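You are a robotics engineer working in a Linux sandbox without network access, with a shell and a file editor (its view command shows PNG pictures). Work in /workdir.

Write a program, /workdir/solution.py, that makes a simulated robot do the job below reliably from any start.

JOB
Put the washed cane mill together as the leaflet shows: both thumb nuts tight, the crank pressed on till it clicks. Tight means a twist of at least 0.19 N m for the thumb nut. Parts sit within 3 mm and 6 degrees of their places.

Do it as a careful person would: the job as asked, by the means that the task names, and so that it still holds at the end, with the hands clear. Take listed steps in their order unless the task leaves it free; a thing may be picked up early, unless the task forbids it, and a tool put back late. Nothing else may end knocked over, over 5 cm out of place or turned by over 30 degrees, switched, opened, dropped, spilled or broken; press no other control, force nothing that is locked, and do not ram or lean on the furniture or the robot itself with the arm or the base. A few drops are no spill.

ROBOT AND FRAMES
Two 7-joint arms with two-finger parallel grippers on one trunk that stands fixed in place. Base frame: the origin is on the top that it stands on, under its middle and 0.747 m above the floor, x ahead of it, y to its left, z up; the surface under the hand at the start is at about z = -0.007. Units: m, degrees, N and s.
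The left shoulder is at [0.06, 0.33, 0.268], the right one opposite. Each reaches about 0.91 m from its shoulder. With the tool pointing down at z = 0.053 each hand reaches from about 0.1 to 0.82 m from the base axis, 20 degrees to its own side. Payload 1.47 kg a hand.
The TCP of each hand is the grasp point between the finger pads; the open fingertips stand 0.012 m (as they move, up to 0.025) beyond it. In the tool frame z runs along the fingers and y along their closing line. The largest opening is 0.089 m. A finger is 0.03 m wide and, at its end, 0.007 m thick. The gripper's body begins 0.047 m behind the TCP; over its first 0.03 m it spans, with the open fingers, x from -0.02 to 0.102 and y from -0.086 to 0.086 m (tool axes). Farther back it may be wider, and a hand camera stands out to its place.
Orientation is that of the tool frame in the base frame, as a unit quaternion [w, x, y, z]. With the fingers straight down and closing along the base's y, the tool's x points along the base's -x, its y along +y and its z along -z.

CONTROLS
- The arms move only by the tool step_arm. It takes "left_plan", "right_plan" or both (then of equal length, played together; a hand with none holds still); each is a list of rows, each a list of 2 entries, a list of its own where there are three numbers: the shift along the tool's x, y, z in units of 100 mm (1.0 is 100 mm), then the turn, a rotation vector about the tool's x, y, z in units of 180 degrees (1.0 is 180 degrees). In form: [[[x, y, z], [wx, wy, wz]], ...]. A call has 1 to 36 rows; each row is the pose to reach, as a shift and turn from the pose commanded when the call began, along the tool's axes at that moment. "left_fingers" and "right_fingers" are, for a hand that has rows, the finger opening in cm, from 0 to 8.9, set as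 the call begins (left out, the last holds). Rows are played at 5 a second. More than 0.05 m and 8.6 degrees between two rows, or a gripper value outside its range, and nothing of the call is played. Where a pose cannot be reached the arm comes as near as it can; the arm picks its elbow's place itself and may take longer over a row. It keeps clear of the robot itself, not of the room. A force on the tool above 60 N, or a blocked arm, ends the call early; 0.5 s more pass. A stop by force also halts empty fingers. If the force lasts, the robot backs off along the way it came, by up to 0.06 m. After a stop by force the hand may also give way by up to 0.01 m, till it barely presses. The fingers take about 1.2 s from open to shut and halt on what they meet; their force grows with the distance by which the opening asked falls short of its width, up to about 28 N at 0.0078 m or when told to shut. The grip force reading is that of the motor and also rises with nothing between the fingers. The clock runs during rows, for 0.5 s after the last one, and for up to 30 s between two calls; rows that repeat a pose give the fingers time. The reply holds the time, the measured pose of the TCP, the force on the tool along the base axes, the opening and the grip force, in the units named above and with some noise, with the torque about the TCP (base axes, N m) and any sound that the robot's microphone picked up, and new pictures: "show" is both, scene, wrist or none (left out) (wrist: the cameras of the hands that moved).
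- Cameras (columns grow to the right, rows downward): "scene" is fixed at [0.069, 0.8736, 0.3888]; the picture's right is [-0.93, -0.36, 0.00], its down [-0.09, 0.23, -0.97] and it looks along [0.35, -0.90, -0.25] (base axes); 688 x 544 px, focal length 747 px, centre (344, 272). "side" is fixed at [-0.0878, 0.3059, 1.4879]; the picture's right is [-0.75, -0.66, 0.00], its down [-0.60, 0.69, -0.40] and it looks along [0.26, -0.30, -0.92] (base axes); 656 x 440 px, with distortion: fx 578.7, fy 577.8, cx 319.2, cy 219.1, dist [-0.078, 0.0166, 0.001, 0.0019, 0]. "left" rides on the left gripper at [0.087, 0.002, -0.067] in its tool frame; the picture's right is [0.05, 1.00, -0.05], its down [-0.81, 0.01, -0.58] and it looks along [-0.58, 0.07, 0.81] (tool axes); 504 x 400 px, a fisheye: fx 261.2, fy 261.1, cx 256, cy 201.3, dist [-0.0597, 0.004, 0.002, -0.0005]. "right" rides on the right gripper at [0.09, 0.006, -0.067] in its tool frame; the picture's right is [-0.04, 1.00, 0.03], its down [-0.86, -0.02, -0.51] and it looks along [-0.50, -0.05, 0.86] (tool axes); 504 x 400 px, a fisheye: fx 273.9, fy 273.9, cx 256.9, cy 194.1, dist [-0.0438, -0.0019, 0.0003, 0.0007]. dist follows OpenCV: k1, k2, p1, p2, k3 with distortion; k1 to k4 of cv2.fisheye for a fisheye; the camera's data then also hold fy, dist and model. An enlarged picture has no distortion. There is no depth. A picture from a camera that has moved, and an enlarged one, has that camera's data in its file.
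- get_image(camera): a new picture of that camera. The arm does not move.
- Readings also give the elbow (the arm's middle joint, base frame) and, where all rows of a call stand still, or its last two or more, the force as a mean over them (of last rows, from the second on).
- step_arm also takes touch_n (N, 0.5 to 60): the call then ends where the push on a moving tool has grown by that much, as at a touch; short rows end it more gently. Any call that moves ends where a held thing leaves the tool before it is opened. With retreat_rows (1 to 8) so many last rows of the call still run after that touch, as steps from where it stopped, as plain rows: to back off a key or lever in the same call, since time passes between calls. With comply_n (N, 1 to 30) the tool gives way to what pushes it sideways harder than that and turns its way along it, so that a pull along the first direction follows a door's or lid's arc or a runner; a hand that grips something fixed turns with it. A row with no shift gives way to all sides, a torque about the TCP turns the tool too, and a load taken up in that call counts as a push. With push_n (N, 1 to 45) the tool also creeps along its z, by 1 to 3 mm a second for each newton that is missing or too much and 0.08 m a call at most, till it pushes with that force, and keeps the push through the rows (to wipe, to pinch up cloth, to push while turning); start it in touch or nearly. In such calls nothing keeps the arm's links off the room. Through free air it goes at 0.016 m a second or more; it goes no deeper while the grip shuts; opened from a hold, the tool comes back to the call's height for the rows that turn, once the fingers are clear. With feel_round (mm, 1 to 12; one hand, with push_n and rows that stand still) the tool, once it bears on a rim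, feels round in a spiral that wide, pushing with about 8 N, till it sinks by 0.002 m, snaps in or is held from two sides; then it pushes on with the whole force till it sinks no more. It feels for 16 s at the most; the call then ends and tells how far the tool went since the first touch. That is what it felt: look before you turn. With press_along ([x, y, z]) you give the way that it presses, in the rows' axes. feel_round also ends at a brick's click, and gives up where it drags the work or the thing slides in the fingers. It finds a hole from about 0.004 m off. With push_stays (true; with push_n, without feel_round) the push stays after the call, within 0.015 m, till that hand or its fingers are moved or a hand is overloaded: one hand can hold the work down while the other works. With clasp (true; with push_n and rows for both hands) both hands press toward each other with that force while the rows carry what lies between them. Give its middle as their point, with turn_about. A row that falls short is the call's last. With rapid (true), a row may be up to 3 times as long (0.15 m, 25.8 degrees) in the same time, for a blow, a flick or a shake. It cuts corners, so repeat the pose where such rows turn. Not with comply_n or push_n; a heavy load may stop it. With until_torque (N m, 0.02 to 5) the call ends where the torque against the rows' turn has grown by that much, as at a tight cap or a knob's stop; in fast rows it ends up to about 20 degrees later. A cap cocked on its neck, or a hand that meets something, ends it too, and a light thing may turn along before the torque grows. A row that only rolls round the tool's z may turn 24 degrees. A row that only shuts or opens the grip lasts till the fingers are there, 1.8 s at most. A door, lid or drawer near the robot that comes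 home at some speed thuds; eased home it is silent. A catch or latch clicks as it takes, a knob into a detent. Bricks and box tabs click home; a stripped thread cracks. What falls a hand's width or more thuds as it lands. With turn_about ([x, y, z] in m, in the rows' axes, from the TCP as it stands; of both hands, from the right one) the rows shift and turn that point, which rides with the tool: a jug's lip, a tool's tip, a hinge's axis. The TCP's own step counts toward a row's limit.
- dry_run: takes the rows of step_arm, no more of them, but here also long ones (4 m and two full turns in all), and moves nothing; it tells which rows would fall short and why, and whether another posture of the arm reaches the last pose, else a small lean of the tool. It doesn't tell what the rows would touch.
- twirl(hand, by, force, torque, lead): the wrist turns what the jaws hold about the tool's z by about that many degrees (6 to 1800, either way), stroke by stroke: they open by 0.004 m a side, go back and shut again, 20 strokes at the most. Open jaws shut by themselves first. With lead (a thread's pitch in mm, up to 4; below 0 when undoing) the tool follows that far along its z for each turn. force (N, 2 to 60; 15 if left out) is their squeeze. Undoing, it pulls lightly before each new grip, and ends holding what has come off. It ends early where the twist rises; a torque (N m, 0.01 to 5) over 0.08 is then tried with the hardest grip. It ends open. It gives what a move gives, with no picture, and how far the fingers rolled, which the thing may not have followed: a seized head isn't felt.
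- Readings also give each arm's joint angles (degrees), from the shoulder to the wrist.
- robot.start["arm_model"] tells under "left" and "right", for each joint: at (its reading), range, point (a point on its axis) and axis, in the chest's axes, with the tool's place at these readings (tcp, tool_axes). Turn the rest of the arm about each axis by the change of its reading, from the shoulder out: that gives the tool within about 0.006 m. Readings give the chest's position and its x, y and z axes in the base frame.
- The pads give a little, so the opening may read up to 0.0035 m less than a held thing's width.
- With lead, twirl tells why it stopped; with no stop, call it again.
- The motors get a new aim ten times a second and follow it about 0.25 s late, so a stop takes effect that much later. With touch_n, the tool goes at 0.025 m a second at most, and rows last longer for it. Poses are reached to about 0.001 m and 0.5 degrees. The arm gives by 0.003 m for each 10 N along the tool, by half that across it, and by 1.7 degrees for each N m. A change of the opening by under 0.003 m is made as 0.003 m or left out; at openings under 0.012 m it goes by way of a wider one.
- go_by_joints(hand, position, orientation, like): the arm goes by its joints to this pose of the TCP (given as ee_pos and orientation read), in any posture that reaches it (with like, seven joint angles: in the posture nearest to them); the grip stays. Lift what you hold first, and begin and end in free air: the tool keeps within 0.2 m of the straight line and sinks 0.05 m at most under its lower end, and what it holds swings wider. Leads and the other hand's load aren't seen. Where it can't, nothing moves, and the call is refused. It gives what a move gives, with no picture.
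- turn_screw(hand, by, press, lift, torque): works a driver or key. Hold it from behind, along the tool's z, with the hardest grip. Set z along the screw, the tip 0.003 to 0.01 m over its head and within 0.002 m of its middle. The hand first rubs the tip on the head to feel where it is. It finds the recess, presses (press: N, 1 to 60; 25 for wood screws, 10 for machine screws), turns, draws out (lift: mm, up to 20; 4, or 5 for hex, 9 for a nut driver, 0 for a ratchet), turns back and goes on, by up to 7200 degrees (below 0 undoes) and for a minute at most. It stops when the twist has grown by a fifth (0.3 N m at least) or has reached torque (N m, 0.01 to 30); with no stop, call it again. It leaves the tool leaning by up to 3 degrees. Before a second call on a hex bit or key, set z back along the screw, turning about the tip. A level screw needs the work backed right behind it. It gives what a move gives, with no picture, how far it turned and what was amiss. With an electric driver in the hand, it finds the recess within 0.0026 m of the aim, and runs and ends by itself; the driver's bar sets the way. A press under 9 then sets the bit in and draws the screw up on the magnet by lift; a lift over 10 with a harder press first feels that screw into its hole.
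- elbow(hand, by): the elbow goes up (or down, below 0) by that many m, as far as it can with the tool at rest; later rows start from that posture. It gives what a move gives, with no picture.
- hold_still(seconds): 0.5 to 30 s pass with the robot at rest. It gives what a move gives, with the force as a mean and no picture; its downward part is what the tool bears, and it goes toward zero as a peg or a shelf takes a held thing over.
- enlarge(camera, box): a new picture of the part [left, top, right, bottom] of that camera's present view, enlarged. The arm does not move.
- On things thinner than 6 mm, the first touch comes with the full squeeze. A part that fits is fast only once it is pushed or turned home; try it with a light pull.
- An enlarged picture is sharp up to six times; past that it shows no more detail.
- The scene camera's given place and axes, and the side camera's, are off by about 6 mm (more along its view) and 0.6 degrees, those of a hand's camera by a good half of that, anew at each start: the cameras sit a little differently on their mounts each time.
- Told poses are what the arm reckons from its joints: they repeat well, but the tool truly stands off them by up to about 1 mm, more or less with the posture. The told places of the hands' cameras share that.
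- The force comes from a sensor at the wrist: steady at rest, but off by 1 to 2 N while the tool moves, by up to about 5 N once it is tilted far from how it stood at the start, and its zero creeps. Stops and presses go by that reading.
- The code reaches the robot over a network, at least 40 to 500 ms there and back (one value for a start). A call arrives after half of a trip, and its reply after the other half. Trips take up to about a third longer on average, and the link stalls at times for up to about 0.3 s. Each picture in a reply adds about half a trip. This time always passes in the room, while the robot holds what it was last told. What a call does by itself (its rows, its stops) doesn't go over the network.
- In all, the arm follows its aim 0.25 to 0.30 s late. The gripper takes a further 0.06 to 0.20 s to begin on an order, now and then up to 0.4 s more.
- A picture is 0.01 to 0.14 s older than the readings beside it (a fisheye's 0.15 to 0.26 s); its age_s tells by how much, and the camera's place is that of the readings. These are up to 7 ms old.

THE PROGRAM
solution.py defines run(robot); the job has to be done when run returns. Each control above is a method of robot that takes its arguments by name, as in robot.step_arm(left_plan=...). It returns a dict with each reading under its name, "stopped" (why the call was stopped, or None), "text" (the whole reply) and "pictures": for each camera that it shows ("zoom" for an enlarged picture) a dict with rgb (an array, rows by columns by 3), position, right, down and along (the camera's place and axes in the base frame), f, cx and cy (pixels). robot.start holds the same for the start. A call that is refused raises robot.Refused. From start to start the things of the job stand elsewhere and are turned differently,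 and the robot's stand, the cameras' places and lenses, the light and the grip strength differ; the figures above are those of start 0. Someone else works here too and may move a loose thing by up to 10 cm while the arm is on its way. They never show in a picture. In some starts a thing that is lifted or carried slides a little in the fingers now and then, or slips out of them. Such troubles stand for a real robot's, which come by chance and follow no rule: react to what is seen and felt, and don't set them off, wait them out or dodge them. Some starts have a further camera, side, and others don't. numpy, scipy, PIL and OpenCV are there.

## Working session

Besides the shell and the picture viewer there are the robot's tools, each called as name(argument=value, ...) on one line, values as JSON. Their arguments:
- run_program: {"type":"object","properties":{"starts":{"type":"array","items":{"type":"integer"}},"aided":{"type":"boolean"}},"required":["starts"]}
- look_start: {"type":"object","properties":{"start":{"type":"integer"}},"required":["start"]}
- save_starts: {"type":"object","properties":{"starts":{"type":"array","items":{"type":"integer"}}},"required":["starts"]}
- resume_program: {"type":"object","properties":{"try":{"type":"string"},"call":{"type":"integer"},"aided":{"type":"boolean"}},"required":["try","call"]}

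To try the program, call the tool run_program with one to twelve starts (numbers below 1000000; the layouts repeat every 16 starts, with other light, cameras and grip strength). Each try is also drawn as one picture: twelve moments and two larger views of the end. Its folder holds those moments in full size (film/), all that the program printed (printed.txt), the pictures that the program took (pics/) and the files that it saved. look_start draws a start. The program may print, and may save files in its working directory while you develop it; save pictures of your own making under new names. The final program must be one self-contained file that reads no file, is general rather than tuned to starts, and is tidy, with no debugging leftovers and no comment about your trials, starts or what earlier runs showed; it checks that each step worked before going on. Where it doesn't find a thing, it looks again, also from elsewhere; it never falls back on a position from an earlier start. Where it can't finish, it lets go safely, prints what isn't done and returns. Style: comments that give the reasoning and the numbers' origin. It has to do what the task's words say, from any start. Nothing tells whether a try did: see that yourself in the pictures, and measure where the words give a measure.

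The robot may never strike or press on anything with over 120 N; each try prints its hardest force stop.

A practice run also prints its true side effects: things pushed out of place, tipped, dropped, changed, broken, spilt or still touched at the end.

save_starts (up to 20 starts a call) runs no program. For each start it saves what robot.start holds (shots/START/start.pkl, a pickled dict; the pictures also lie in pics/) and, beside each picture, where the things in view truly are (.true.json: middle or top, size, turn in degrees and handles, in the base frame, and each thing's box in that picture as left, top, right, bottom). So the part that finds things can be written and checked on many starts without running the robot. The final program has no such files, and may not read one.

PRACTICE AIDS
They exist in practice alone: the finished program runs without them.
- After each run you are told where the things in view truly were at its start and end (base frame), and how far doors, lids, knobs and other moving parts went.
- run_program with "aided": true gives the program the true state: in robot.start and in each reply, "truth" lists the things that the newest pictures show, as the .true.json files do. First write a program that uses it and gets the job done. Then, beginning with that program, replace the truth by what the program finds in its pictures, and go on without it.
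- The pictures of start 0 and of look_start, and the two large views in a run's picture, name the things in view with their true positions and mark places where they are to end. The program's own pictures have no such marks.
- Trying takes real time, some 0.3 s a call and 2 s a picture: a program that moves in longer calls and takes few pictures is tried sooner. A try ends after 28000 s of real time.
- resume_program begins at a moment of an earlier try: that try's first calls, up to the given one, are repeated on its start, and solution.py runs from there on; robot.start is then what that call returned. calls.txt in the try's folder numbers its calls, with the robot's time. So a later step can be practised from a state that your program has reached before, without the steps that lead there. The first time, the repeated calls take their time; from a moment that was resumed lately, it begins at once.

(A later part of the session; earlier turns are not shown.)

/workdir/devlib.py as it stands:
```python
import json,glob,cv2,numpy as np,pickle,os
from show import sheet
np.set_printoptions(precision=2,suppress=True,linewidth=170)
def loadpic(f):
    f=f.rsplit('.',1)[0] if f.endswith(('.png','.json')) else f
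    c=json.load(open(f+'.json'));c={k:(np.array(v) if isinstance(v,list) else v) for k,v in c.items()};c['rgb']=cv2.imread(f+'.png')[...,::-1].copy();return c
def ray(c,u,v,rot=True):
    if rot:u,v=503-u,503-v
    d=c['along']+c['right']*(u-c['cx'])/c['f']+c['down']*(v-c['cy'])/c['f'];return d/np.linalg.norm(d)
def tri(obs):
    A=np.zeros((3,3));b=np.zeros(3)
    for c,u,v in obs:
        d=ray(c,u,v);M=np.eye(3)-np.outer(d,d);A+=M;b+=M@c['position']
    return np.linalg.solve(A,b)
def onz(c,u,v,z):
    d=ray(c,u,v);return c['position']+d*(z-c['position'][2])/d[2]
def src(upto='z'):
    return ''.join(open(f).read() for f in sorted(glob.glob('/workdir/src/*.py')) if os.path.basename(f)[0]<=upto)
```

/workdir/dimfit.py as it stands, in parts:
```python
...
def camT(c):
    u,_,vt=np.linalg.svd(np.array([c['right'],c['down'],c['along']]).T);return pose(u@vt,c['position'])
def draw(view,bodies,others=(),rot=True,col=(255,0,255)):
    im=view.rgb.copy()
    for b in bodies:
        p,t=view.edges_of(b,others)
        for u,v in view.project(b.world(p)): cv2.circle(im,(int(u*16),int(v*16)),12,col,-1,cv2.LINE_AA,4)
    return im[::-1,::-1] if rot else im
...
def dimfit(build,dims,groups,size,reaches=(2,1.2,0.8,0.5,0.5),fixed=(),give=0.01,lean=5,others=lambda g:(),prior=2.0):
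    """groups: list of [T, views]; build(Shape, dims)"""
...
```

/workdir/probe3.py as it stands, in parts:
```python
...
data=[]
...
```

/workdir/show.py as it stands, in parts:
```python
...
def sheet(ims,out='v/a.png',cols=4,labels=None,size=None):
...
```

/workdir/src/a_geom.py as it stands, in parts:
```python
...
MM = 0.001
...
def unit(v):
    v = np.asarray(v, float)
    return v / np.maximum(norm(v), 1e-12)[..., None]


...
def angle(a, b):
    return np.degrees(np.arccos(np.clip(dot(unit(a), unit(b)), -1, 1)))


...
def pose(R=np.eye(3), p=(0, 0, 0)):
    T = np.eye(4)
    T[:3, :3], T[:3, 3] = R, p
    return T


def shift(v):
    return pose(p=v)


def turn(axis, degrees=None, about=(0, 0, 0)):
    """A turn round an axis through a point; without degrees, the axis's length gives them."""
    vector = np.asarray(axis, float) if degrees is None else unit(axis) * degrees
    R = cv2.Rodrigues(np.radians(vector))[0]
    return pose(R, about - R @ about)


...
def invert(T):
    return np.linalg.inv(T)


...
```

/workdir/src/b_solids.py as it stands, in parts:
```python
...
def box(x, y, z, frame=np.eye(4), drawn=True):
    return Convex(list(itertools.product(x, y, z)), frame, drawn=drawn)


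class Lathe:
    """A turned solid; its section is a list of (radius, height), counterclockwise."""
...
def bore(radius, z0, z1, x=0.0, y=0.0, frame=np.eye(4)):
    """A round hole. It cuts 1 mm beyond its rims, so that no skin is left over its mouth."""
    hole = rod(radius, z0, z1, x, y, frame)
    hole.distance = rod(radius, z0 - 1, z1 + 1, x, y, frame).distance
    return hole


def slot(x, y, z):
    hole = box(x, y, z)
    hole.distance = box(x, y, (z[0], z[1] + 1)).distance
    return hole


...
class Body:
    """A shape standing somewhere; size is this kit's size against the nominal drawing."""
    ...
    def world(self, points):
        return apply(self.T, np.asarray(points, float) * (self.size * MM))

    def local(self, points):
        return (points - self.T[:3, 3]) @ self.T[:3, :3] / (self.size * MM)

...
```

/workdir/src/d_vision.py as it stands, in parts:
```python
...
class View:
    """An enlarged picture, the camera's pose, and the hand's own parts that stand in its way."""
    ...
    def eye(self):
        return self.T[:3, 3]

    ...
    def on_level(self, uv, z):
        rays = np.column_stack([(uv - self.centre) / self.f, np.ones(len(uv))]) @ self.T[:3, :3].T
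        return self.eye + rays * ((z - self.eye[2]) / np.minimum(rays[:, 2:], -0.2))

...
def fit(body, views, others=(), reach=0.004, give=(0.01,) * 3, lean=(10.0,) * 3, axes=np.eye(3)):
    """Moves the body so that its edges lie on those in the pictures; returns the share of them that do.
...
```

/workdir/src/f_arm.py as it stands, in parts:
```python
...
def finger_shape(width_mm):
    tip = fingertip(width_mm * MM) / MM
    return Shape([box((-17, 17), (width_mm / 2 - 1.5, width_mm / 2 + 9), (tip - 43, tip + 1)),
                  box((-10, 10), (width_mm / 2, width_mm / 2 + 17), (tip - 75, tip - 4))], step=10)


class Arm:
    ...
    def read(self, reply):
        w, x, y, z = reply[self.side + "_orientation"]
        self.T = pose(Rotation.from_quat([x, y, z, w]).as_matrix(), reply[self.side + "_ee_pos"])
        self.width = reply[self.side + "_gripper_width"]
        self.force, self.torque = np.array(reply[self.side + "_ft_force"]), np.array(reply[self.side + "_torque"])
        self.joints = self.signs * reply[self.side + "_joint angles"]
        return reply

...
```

View /workdir/v/a.png

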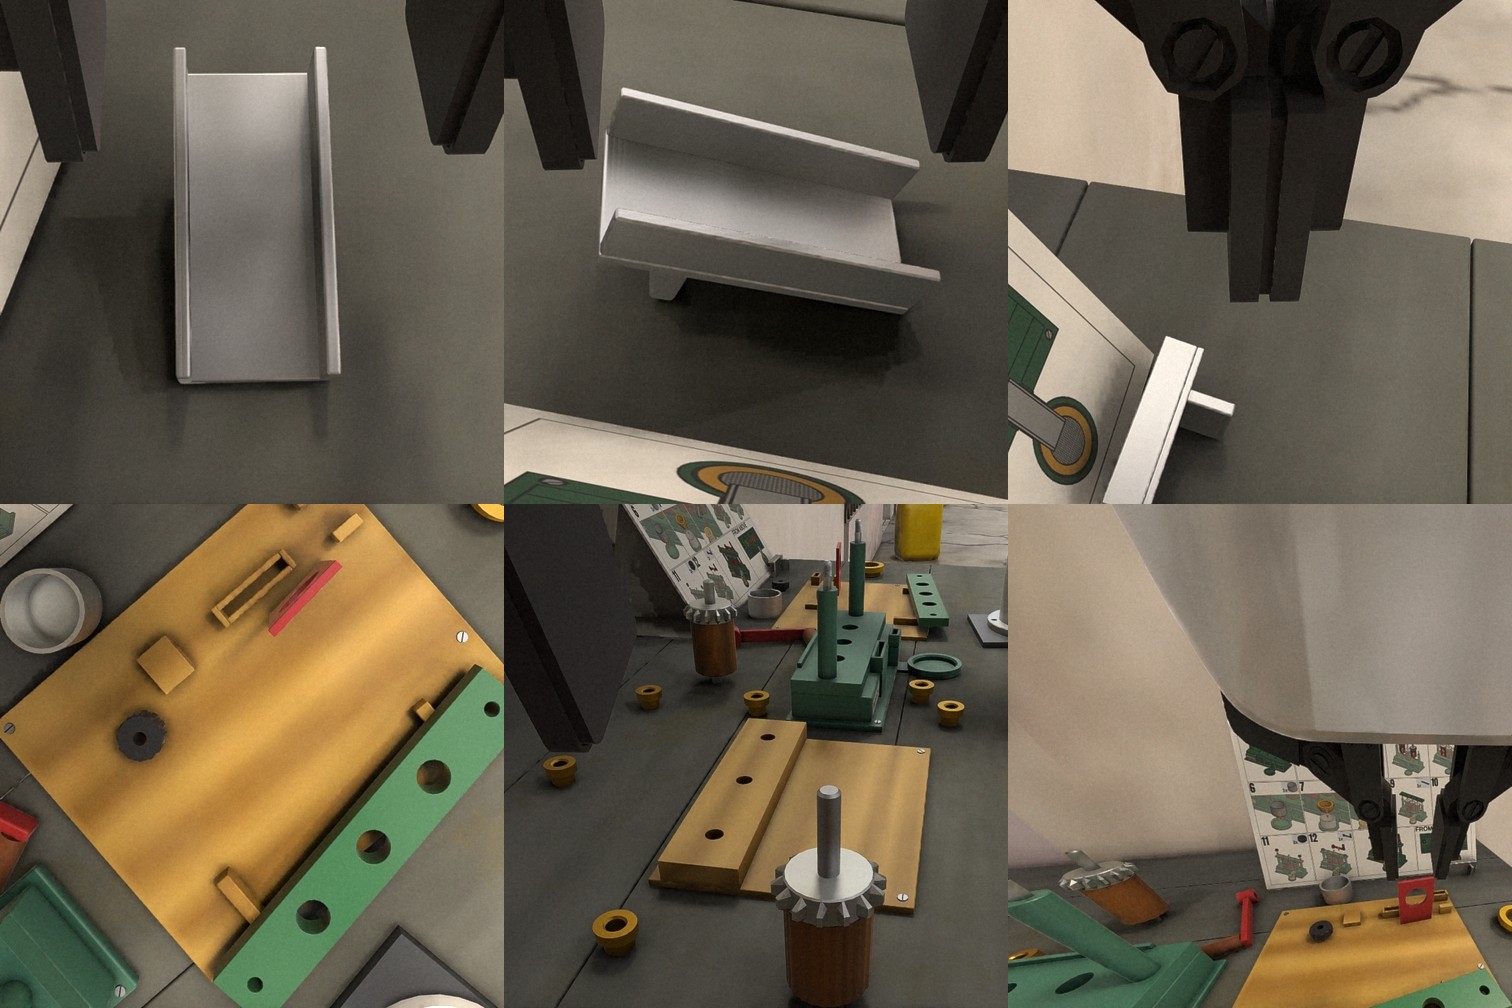

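```bash
cd /workdir; export OPENBLAS_NUM_THREADS=1; cat > fit_more.py <<'E'
from dimfit import *
from types import SimpleNamespace as NS
import fit_mill
exec(open('src/f_arm.py').read())
D=pickle.load(open('runs/012_start0/data.pkl','rb'));D1=pickle.load(open('runs/011_start0/data.pkl','rb'))
c0=pickle.load(open('cal0_old.pkl','rb'));c1=pickle.load(open('cal0.pkl','rb'));SZ=c1['size']
def fg(T,w): return [Body(finger_shape(round(w/MM)),T@turn(Z,a)) for a in(0,180)]
def view(d,old=False): return View(d['pic'],d['C']@(invert(c0[d['side']])@c1[d['side']] if old else np.eye(4)),fg(d['T'],d['w'])+(fg(d['H'],d['hw']) if d['side']=='left' and d['H'] is not None else []))
M=Body(finger_shape(20),c1['M'],SZ)
def lv(i,uv,z): return M.local(view(D[i]).on_level(503-np.array(uv,float),M.world([0,0,z])[2]))
ims=[]
if __name__=='__main__':
  print(lv(43,[(409,404),(425,244),(147,376)],5.3),lv(43,[(156,360),(237,366),(246,216),(302,219),(210,330),(240,276),(263,233)],20))
  def chute(S,d):
    F=shift((0,0,d.z))@turn(X,d.a)
    return S([box((-d.tx,d.tx),(-d.ty,d.ty),(0,d.z+0.5)),box((-d.w,d.w),(d.y0,d.y1),(0,d.f),F)]+[box(sorted((s*d.wi,s*d.w)),(d.y0,d.y1),(0,d.h),F) for s in(-1,1)],step=1.5)
  dims=dict(tx=9.1,ty=2.3,z=16.1,a=3,w=13.2,wi=11.3,y0=-45.1,y1=12.5,f=1.9,h=11.1)
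  vs=[view(D[0]),view(D[1]),view(D1[84],1),view(D1[85],1)]
  for k in(31,45):
    p=loadpic(glob.glob(f'runs/005_start0/pics/0{k}*.png')[0]);vs.append(View(p,camT(p)@c1['right']))
  sh=chute(Shape,NS(**dims));T=turn(Z,-176)@turn(X,20)
  b=Body(sh,T,SZ);b.T=shift(np.array([.407,-.664,.003])-b.middle)@T
  b2=Body(sh,turn(Z,180,b.middle)@b.T,SZ)
  print(fit(b,vs,reach=.006),fit(b2,vs,reach=.006));b=max(b,b2,key=lambda b:b.support)
  v=view(D[2]);p=v.on_level(503-np.array([[224,409.],[183,396]]),0.017);z=unit(p[1]-p[0])
  best=None
  for x in(Z,-Z):
    q=Body(sh,pose(np.array([x,np.cross(z,x),z]).T,p[0]-[0,0,.009]),SZ);fit(q,[v],reach=.004,give=(.005,.005,.001),lean=(1,1,10));best=q if best is None or q.support>best.support else best
  g=[[b.T,[v_]] for v_ in vs]+[[best.T,[v]]]
  sh=dimfit(chute,dims,g,SZ,(2,1.5,1.2,.8,.5,.5),give=0.0001,lean=0.1);print(sh.low*SZ,sh.high*SZ,angle(g[0][0][:3,2],Z),Body(sh,g[0][0],SZ).world(sh.hull).min(0)*1000)
  ims+=[draw(g[k][1][0],[Body(sh,g[k][0],SZ)]) for k in(1,3,6)]
  def cb(S,d): return S([Lathe([(d.br,0),(d.hr,0),(d.hr,d.hh),(0,d.hh),(0,16),(d.br,16)]),box((9,d.ax),(-d.ay,d.ay),(d.a0,d.a1)),Lathe([(0,d.a1),(d.gr,d.a1),(d.gr,d.gc),(d.grc,d.gh),(0,d.gh)],shift((d.gx,0,0)))])
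  dims=dict(br=7.2,hr=12.3,hh=21.2,ax=112.1,ay=7.0,a0=7.7,a1=15.1,gr=9.48,gc=57,grc=7.6,gh=59.0,gx=102.65)
  K=pickle.load(open('crank0.pkl','rb'));sh=cb(Shape,NS(**dims));g=[]
  for i in range(12,24):
    d=D[i];T=K if i<14 else d['H']@invert(shift((0,0,-.09))@D[14]['H'])@K
    b=Body(sh,T,SZ);fit(b,[view(d)],reach=.003,give=(.0005,)*3,lean=(.5,)*3);g.append([b.T,[view(d)]])
  for i in(96,105,114,123,141,150,159): d=fit_mill.D[i];g.append([K,[View(d['pic'],camT(d['pic'])@c1['right'])]])
  sh=dimfit(cb,dims,g,SZ,(1.5,1.2,.8,.5,.5),give=0.0001,lean=0.1)
  ims+=[draw(g[k][1][0],[Body(sh,g[k][0],SZ)]) for k in(3,8,18)]
  sheet(ims,cols=3)
E
python3 fit_more.py
```

```text
[[-402.92 -108.97    4.69]
 [-168.63 -108.92    4.97]
 [-403.85   71.13    4.9 ]] [[-403.74   62.56   19.59]
 [-400.89    6.9    19.53]
 [-169.11   61.9    19.87]
 [-166.32    8.12   19.81]
 [-362.47   37.52   19.61]
 [-282.39   37.03   19.7 ]
 [-201.96   37.32   19.8 ]]
0.6455424274973147 0.4641873278236915
support 0.74 tx=9.16, ty=1.93, z=15.51, a=-0.19, w=13.23, wi=11.39, y0=-45.01, y1=11.59, f=-0.00, h=10.74
[-13.59 -46.23   0.  ] [13.59 11.94 27.11] 20.754476247365737 [ 391.66 -691.37   -5.2 ]
support 0.86 br=7.42?, hr=12.25, hh=21.49, ax=111.77, ay=6.93, a0=8.08, a1=15.30, gr=9.43, gc=56.42, grc=6.57, gh=59.24, gx=102.56
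```

View /workdir/v/a.png

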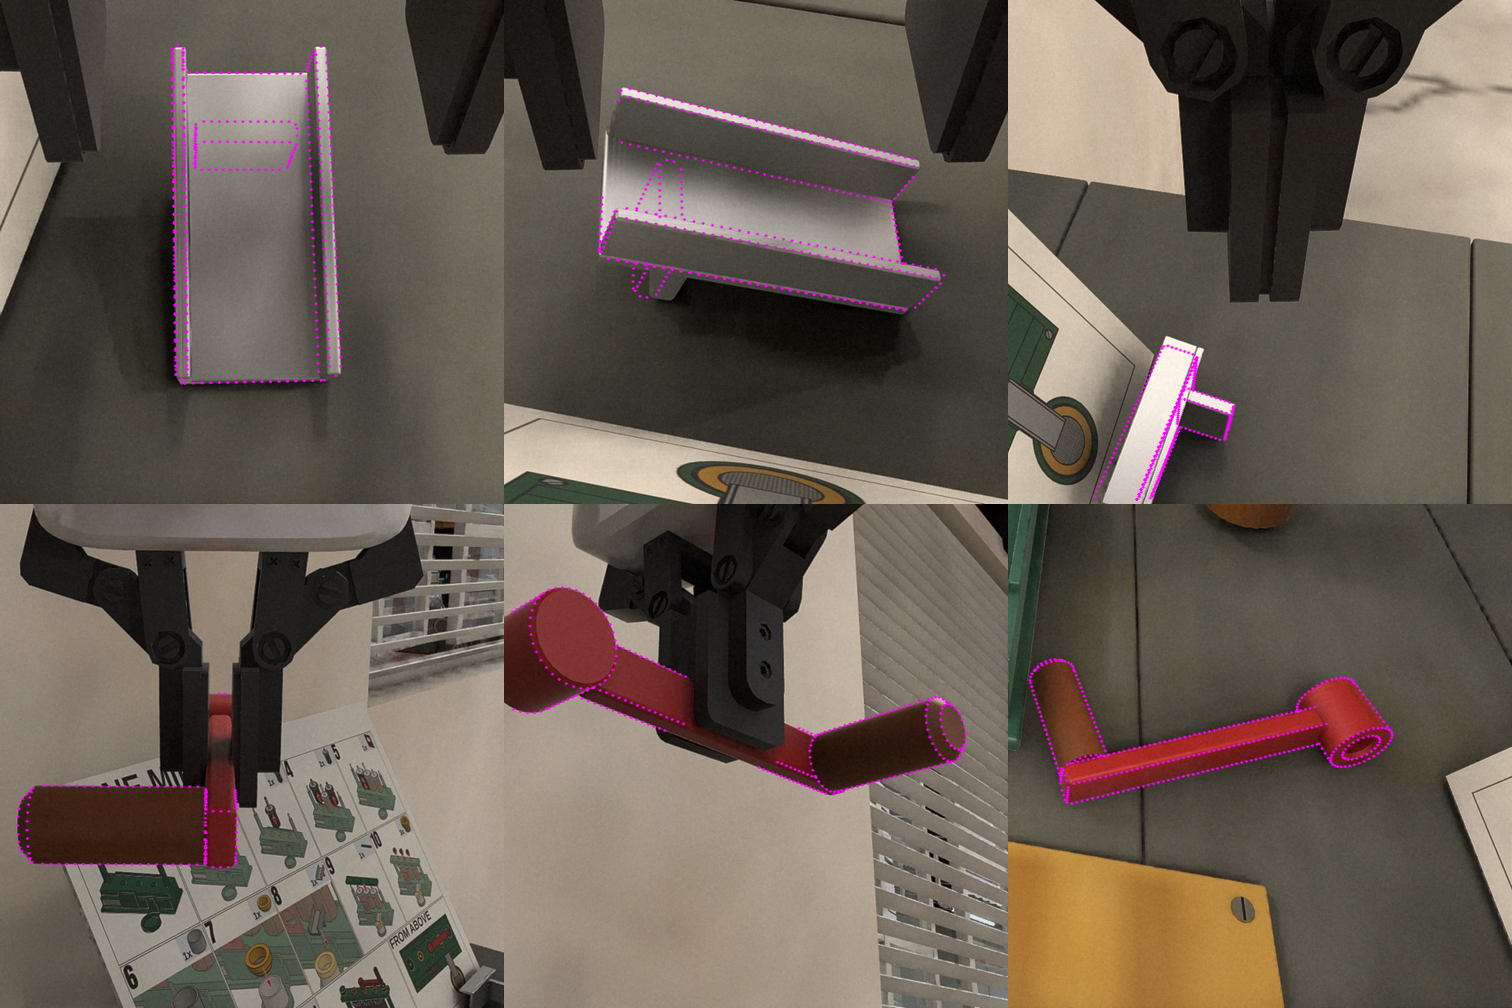

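```bash
cd /workdir; export OPENBLAS_NUM_THREADS=1; python3 - <<'E'
s=open('fit_more.py').read()
s=s.replace("dict(tx=9.1,ty=2.3,z=16.1,a=3,w=13.2,wi=11.3,y0=-45.1,y1=12.5,f=1.9,h=11.1)","dict(tx=9.1,ty=2.0,z=15.6,a=3,w=13.23,wi=11.35,y0=-42.6,y1=14.0,f=1.9,h=11.0)").replace("give=0.0001,lean=0.1);print(sh.low","give=0.0001,lean=0.1,fixed=('f',));print(sh.low")
a=s.index("  def cb(S,d)")
s=s[:a]+'''  def lb(S,d): return S([box((d.x0,d.x1),(d.y0,d.y1),(d.z0,d.z)),box((d.x0,d.x1),(d.r0,d.r1),(3,d.rz))],[bore(d.hr,6,d.rz,d.hx+s*d.hd,d.hy) for s in(-1,0,1)],step=4)
  dims=dict(x0=-403.1,x1=-168.2,y0=-109.1,y1=71.1,z0=0.01,z=5.1,r0=7.5,r1=62.2,rz=19.7,hr=6.5,hx=-282.3,hd=80.2,hy=37.2)
  g=[[M.T,[view(D[i])]] for i in(39,41,43)]
  sh=dimfit(lb,dims,g,SZ,(4,3,3,2,1.5,1.2,.8),give=0.0001,lean=0.01)
  ims+=[draw(g[0][1][0],[Body(sh,g[0][0],SZ)])]
  def rb(S,d): return S([box((d.x0,d.x1),(d.y0,d.y1),(d.z0,d.z)),box((d.b0,d.b1),(d.b2,d.b3),(d.z,d.bz)),box((d.f0,d.f1),(d.f2,d.f3),(d.z,d.fz)),box((d.c0,d.c1),(d.c2,d.c3),(d.z,d.cz)),box((d.r0,d.r1),(d.r2,d.r3),(d.z,d.rz)),
     box((d.t0,d.t1),(d.t2,d.t3),(d.z,d.tz)),box((d.t0+d.td,d.t1+d.td),(d.t2,d.t3),(d.z,d.tz))],[slot((d.f0+d.w,d.f1-d.w),(d.f2+d.w,d.f3-d.w),(d.z,d.fz))],step=3)
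  dims=dict(x0=166.1,x1=436.2,y0=-90.1,y1=124.1,z0=0.01,z=5.3,b0=266.1,b1=290.2,b2=68.1,b3=92.2,bz=13.1,f0=322.1,f1=379.2,f2=74.1,f3=88.2,fz=17.1,w=3.5,c0=404.1,c1=432.2,c2=98.1,c3=112.2,cz=19.1,r0=408.1,r1=427.2,r2=67.1,r3=75.2,rz=19.1,t0=214.1,t1=225.2,t2=-88.1,t3=-38.2,td=160.5,tz=14.6)
  g=[[M.T,[view(D[i])]] for i in(24,25,27,28,30,31,33,34)]
  sh=dimfit(rb,dims,g,SZ,(6,5,4,3,3,2,1.5,1.2,.8),give=0.0001,lean=0.01,fixed=('t2','w'))
  ims+=[draw(g[k][1][0],[Body(sh,g[k][0],SZ)]) for k in(2,7)]
  sheet(ims,cols=3)
'''
open('fit_more.py','w').write(s)
E
python3 fit_more.py | tail -5
```

```text
0.7542496357455075 0.4668257756563246
support 0.81 tx=9.51?, ty=1.82, z=14.53, a=1.79, w=13.20, wi=11.38, y0=-42.40, y1=13.83, h=12.07
[-13.55 -43.91   0.  ] [13.55 14.2  27.76] 18.793288911132695 [ 391.74 -691.43   -6.16]
support 0.89 x0=-401.14, x1=-164.63?, y0=-109.20, y1=71.38?, z0=-1.90?, z=3.83?, r0=9.19, r1=65.82, rz=20.89, hr=6.30, hx=-282.97?, hd=80.62?, hy=37.52?
support 0.7 x0=165.19, x1=434.82, y0=-91.23?, y1=124.91, z0=4.41, z=4.43, b0=264.73?, b1=287.88?, b2=68.43?, b3=96.52?, bz=12.11?, f0=320.46, f1=377.24?, f2=75.49, f3=89.40, fz=17.57, c0=404.34?, c1=429.31?, c2=100.60, c3=110.39, cz=18.46?, r0=406.02?, r1=424.41?, r2=69.39, r3=76.58, rz=18.97?, t0=212.61, t1=221.73, t3=-38.95?, td=161.01?, tz=13.86?
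```

View /workdir/v/a.png

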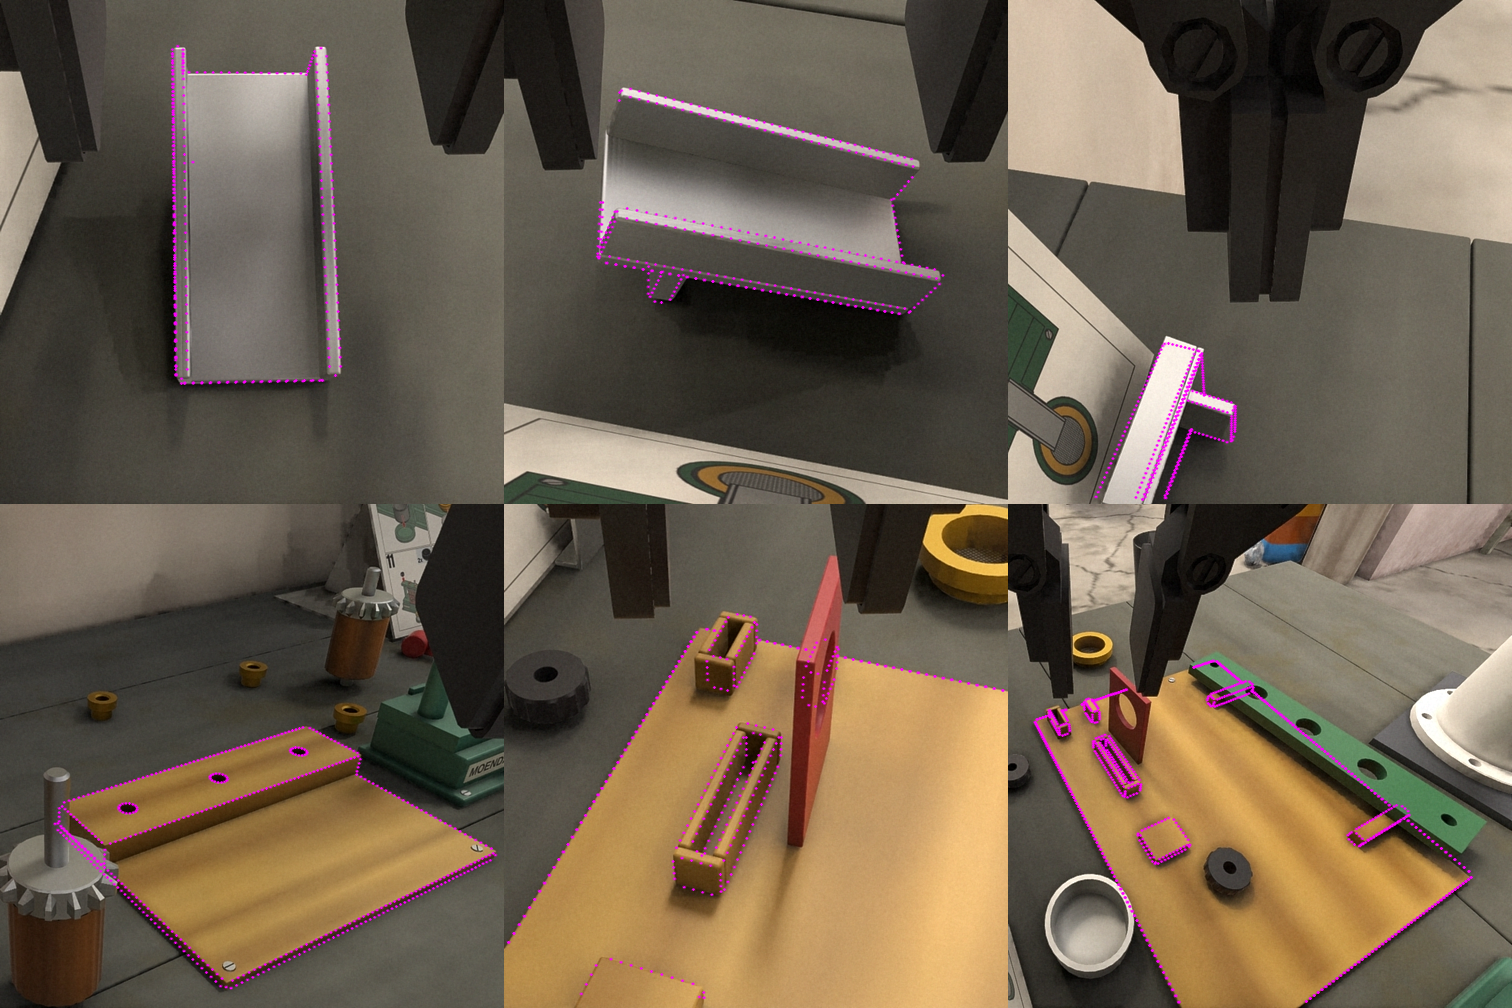

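```bash
cd /workdir; export OPENBLAS_NUM_THREADS=1; cat > fit_mill2.py <<'E'
from fit_more import *
D9=fit_mill.D
def sock(x,y,hx,hy,wall,z0,z1,y1):
    return [box((x-hx-wall,x+hx+wall),(y-hy-wall,y+hy+wall),(z0,z1)),box((x-hx-wall,x+hx+wall),(y-hy-wall,y1),(3,z0),drawn=False)],[slot((x-hx,x+hx),(y-hy,y+hy),(z0,z1))]
def build(S,d):
    a,b=sock(d.wx,d.wy,d.whx,d.why,d.ww,d.w0,d.wz,-40);c,e=sock(d.sx,d.sy,d.shx,d.shy,d.sw,d.s0,d.sz,-40)
    return S([box((-d.tx,d.tx),(d.ty0,d.ty1),(0,d.tz)),box((-d.fx,d.fx),(d.fy0,d.fy1),(-1.3,d.fz)),box((-d.tx,d.tx),(d.my0,-30),(0,d.mz)),box((-d.lx,d.lx),(d.ly0,d.ly1),(40,d.lz)),*a,*c,
       Lathe([(0,-1.3),(d.ro,-1.3),(d.ro,d.rz),(d.rc,d.rz),(d.ri,d.rcz),(d.ri,d.rf),(0,d.rf)],shift((d.cx,d.cy,0)))]+
       [Lathe([(0,d.tz),(d.pr,d.tz),(d.pr,d.pz),(d.sr,d.pz),(d.sr,d.stc),(d.src,d.st),(0,d.st)],shift((s*d.px,0,0))) for s in(-1,1)],
       [bore(d.hr,d.hz,d.tz,s*d.hx) for s in(-1,0,1)]+b+e,step=3.0)
dims,Ts,meta=pickle.load(open('mill_fit.pkl','rb'))
for k in('z0','mx','my1'):del dims[k]
dims.update(why=3.2,ww=3.6,whx=24.6,w0=32.9,s0=29.6,shy=2.9,sw=3.5)
groups=[[T,[View(e['pic'],camT(D9[i]['pic']),fg(e['T'],e['w'])) for e in D9[i:i+7]]] for T,i in zip(Ts,meta)]
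sh=dimfit(build,dims,groups,1.025,(1.0,.8,.5,.5),fixed=('hx','tz'))
ims=[draw(groups[g][1][k],[Body(sh,groups[g][0],1.025)]) for g,k in((15,4),(14,4),(16,1))]
ims+=[D[i]['pic']['rgb'][::-1,::-1] for i in(36,37)]+[D9[169]['pic']['rgb'][::-1,::-1]]
sheet(ims,cols=3)
E
python3 fit_mill2.py
```

```text
support 0.81 tx=121.21, ty0=-35.94, ty1=34.10, fx=128.28, fy0=-59.17, fy1=38.40, fz=2.94, my0=-47.30, mz=31.92, lx=89.59, ly0=29.27, ly1=33.68, lz=51.55, wx=-27.07, wy=-42.70, whx=24.20, why=2.95, ww=3.85, wz=46.11, sx=56.93, sy=-53.19, shx=10.17, shy=2.95, sw=3.30, sz=42.90, cx=56.79, cy=-102.32, ro=32.14, rz=9.07, rc=27.16, rcz=7.14, ri=25.27, rf=2.34, pr=9.42, pz=129.15, sr=3.74, stc=152.17, src=2.81, st=154.22, px=106.11, hr=9.79, hz=32.94, w0=32.78, s0=29.79
```

View /workdir/v/a.png

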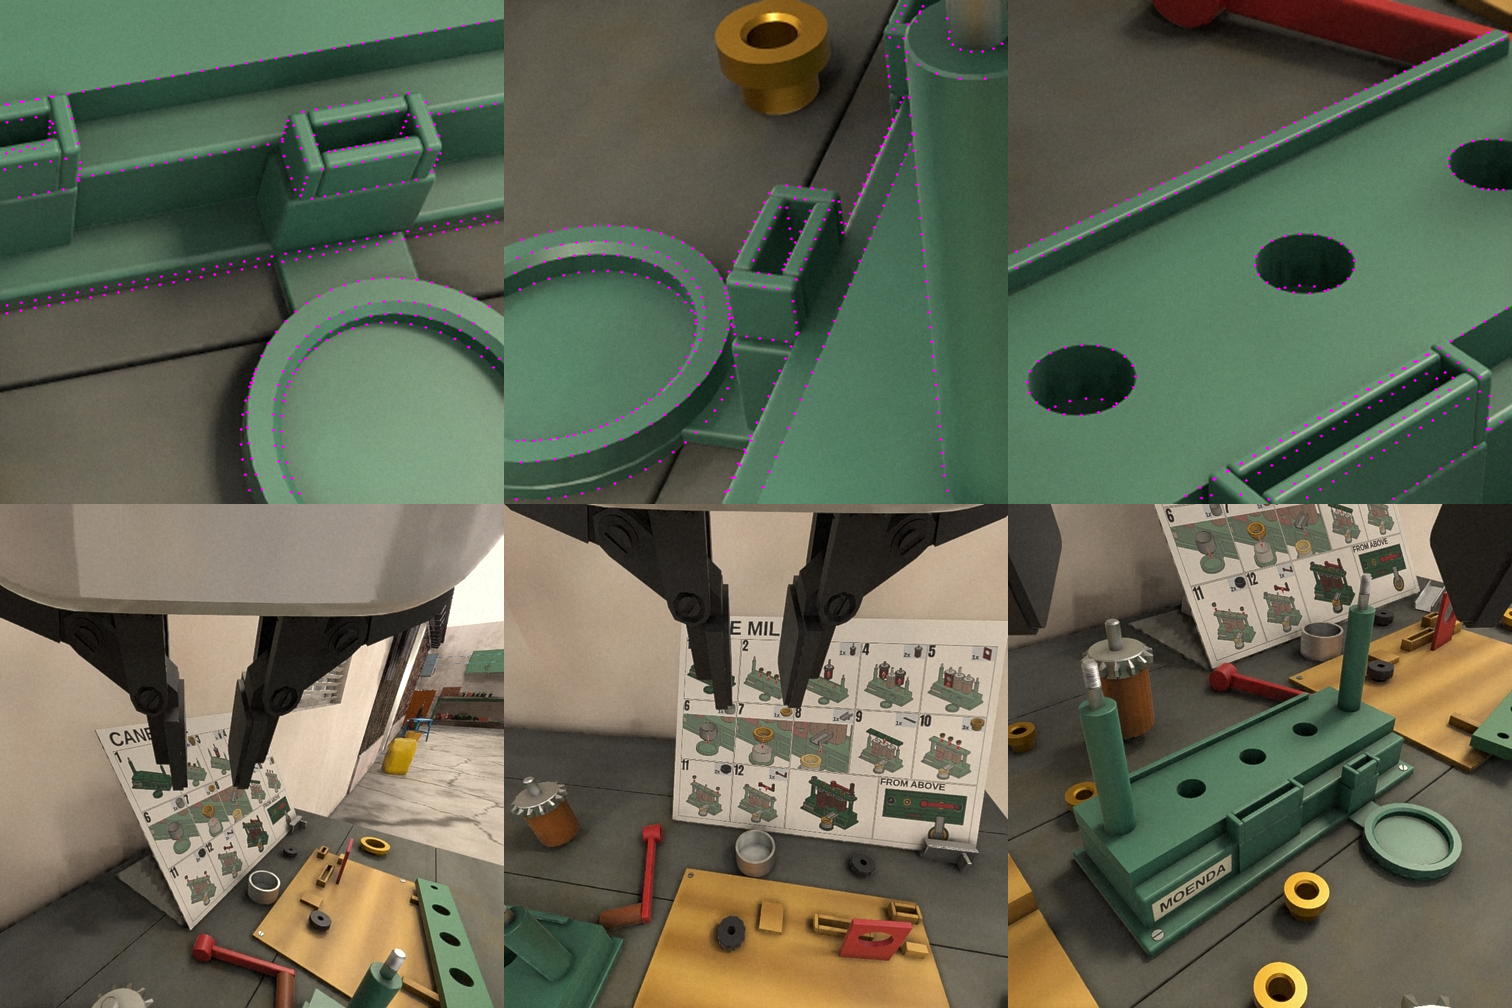

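```bash
cd /workdir; export OPENBLAS_NUM_THREADS=1; cat > /tmp/t.py <<'E'
import sys;sys.path.insert(0,'/workdir')
from fit_more import *
def cam(i): d=D[i];C=d['C'];return dict(d['pic'],right=C[:3,0],down=C[:3,1],along=C[:3,2],position=C[:3,3])
for a,b in(((95,226),(177,113)),((190,426),(169,315)),((295,320),(474,342)),((258,208),(510,114))): print(M.local(tri([(cam(36),*a),(cam(37),*b)])))
E
python3 /tmp/t.py; cat survey_probe.py | tail -42
```

```text
[114.95 342.49 256.73]
[116.62 198.01   1.23]
[542.74 213.22  -7.8 ]
[528.9  342.04 256.25]
import os
def run(robot):
    t0=time.time(); print(os.getcwd(),os.cpu_count(),os.path.exists('/workdir/NOTES.md'),time.strftime('%T'))
    A={h:Arm(robot,h) for h in('left','right')}
    import builtins
    def via(a,p,R,yaw0,yaw1):
        pass
    def quiet_go(a,p,R):
        # joint move
        q=Rot.from_matrix(R).as_quat()
        sh=np.array([0.06,0.33 if a.h=='left' else -0.33])
        az=np.degrees(np.arctan2(p[1]-sh[1],p[0]-sh[0]))
        try:
            a.o=robot.go_by_joints(hand=a.h,position=list(map(float,p)),orientation=[q[3],q[0],q[1],q[2]],like=[-az if a.h=='left' else az,-20,0,110,0,90,0])
            a.p=np.array(p,float);a.R=R
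        except robot.Refused as e: print('refused',e)
    Arm.go_=Arm.go
    def go(s,p,R):
        pr=builtins.print; builtins.print=lambda *a:None
        o=s.go_(p,R); builtins.print=pr
        e=np.linalg.norm(np.array(o[s.h+'_ee_pos'])-p)
        if e>0.004 or o['stopped']: print('short',s.h,np.round(p,2),round(e,3),o['stopped'])
        s.p=np.array(o[s.h+'_ee_pos']);s.R=q2R(o[s.h+'_orientation'])
    Arm.go=go
    for h,sg in(('left',1),('right',-1)):
        a=A[h]; a.go([a.p[0],a.p[1],0.42],a.R); quiet_go(a,[0.3,sg*0.55,0.45],Rz(180+sg*30)@DOWN)
    for h,sg in(('left',1),('right',-1)):
        a=A[h]
        for (x,y,az) in ((0.19,0.65,45),(0.46,0.65,0),(0.46,0.39,0),(0.46,0.13,0),(0.22,0.06,-45),(0.37,0.33,0)):
            Rc=Rz(180+sg*az)@Ry(-(14 if x!=0.37 else 30))@np.array([[0,1,0],[1,0,0],[0,0,-1.]]).T
            R=Rc@a.cR.T; a.go(np.array([x,sg*y,0.46])-R@a.cp,R)
            c=a.c; f=c['f']*0.985
            u=[c['cx']+f*np.radians(t) for t in(-28,2,-2,28)]; v=[c['cy']+f*np.radians(t) for t in(-40,-12,-16,13)]
            for i in(0,2):
                for j in(0,2):
                    robot.enlarge(camera=h,box=[int(u[i]),max(0,int(v[j])),int(u[i+1]),int(v[j+1])])
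        a.go(np.array([0.3,sg*0.55,0.45]),Rz(180+sg*30)@DOWN)
    print(time.time()-t0)
```

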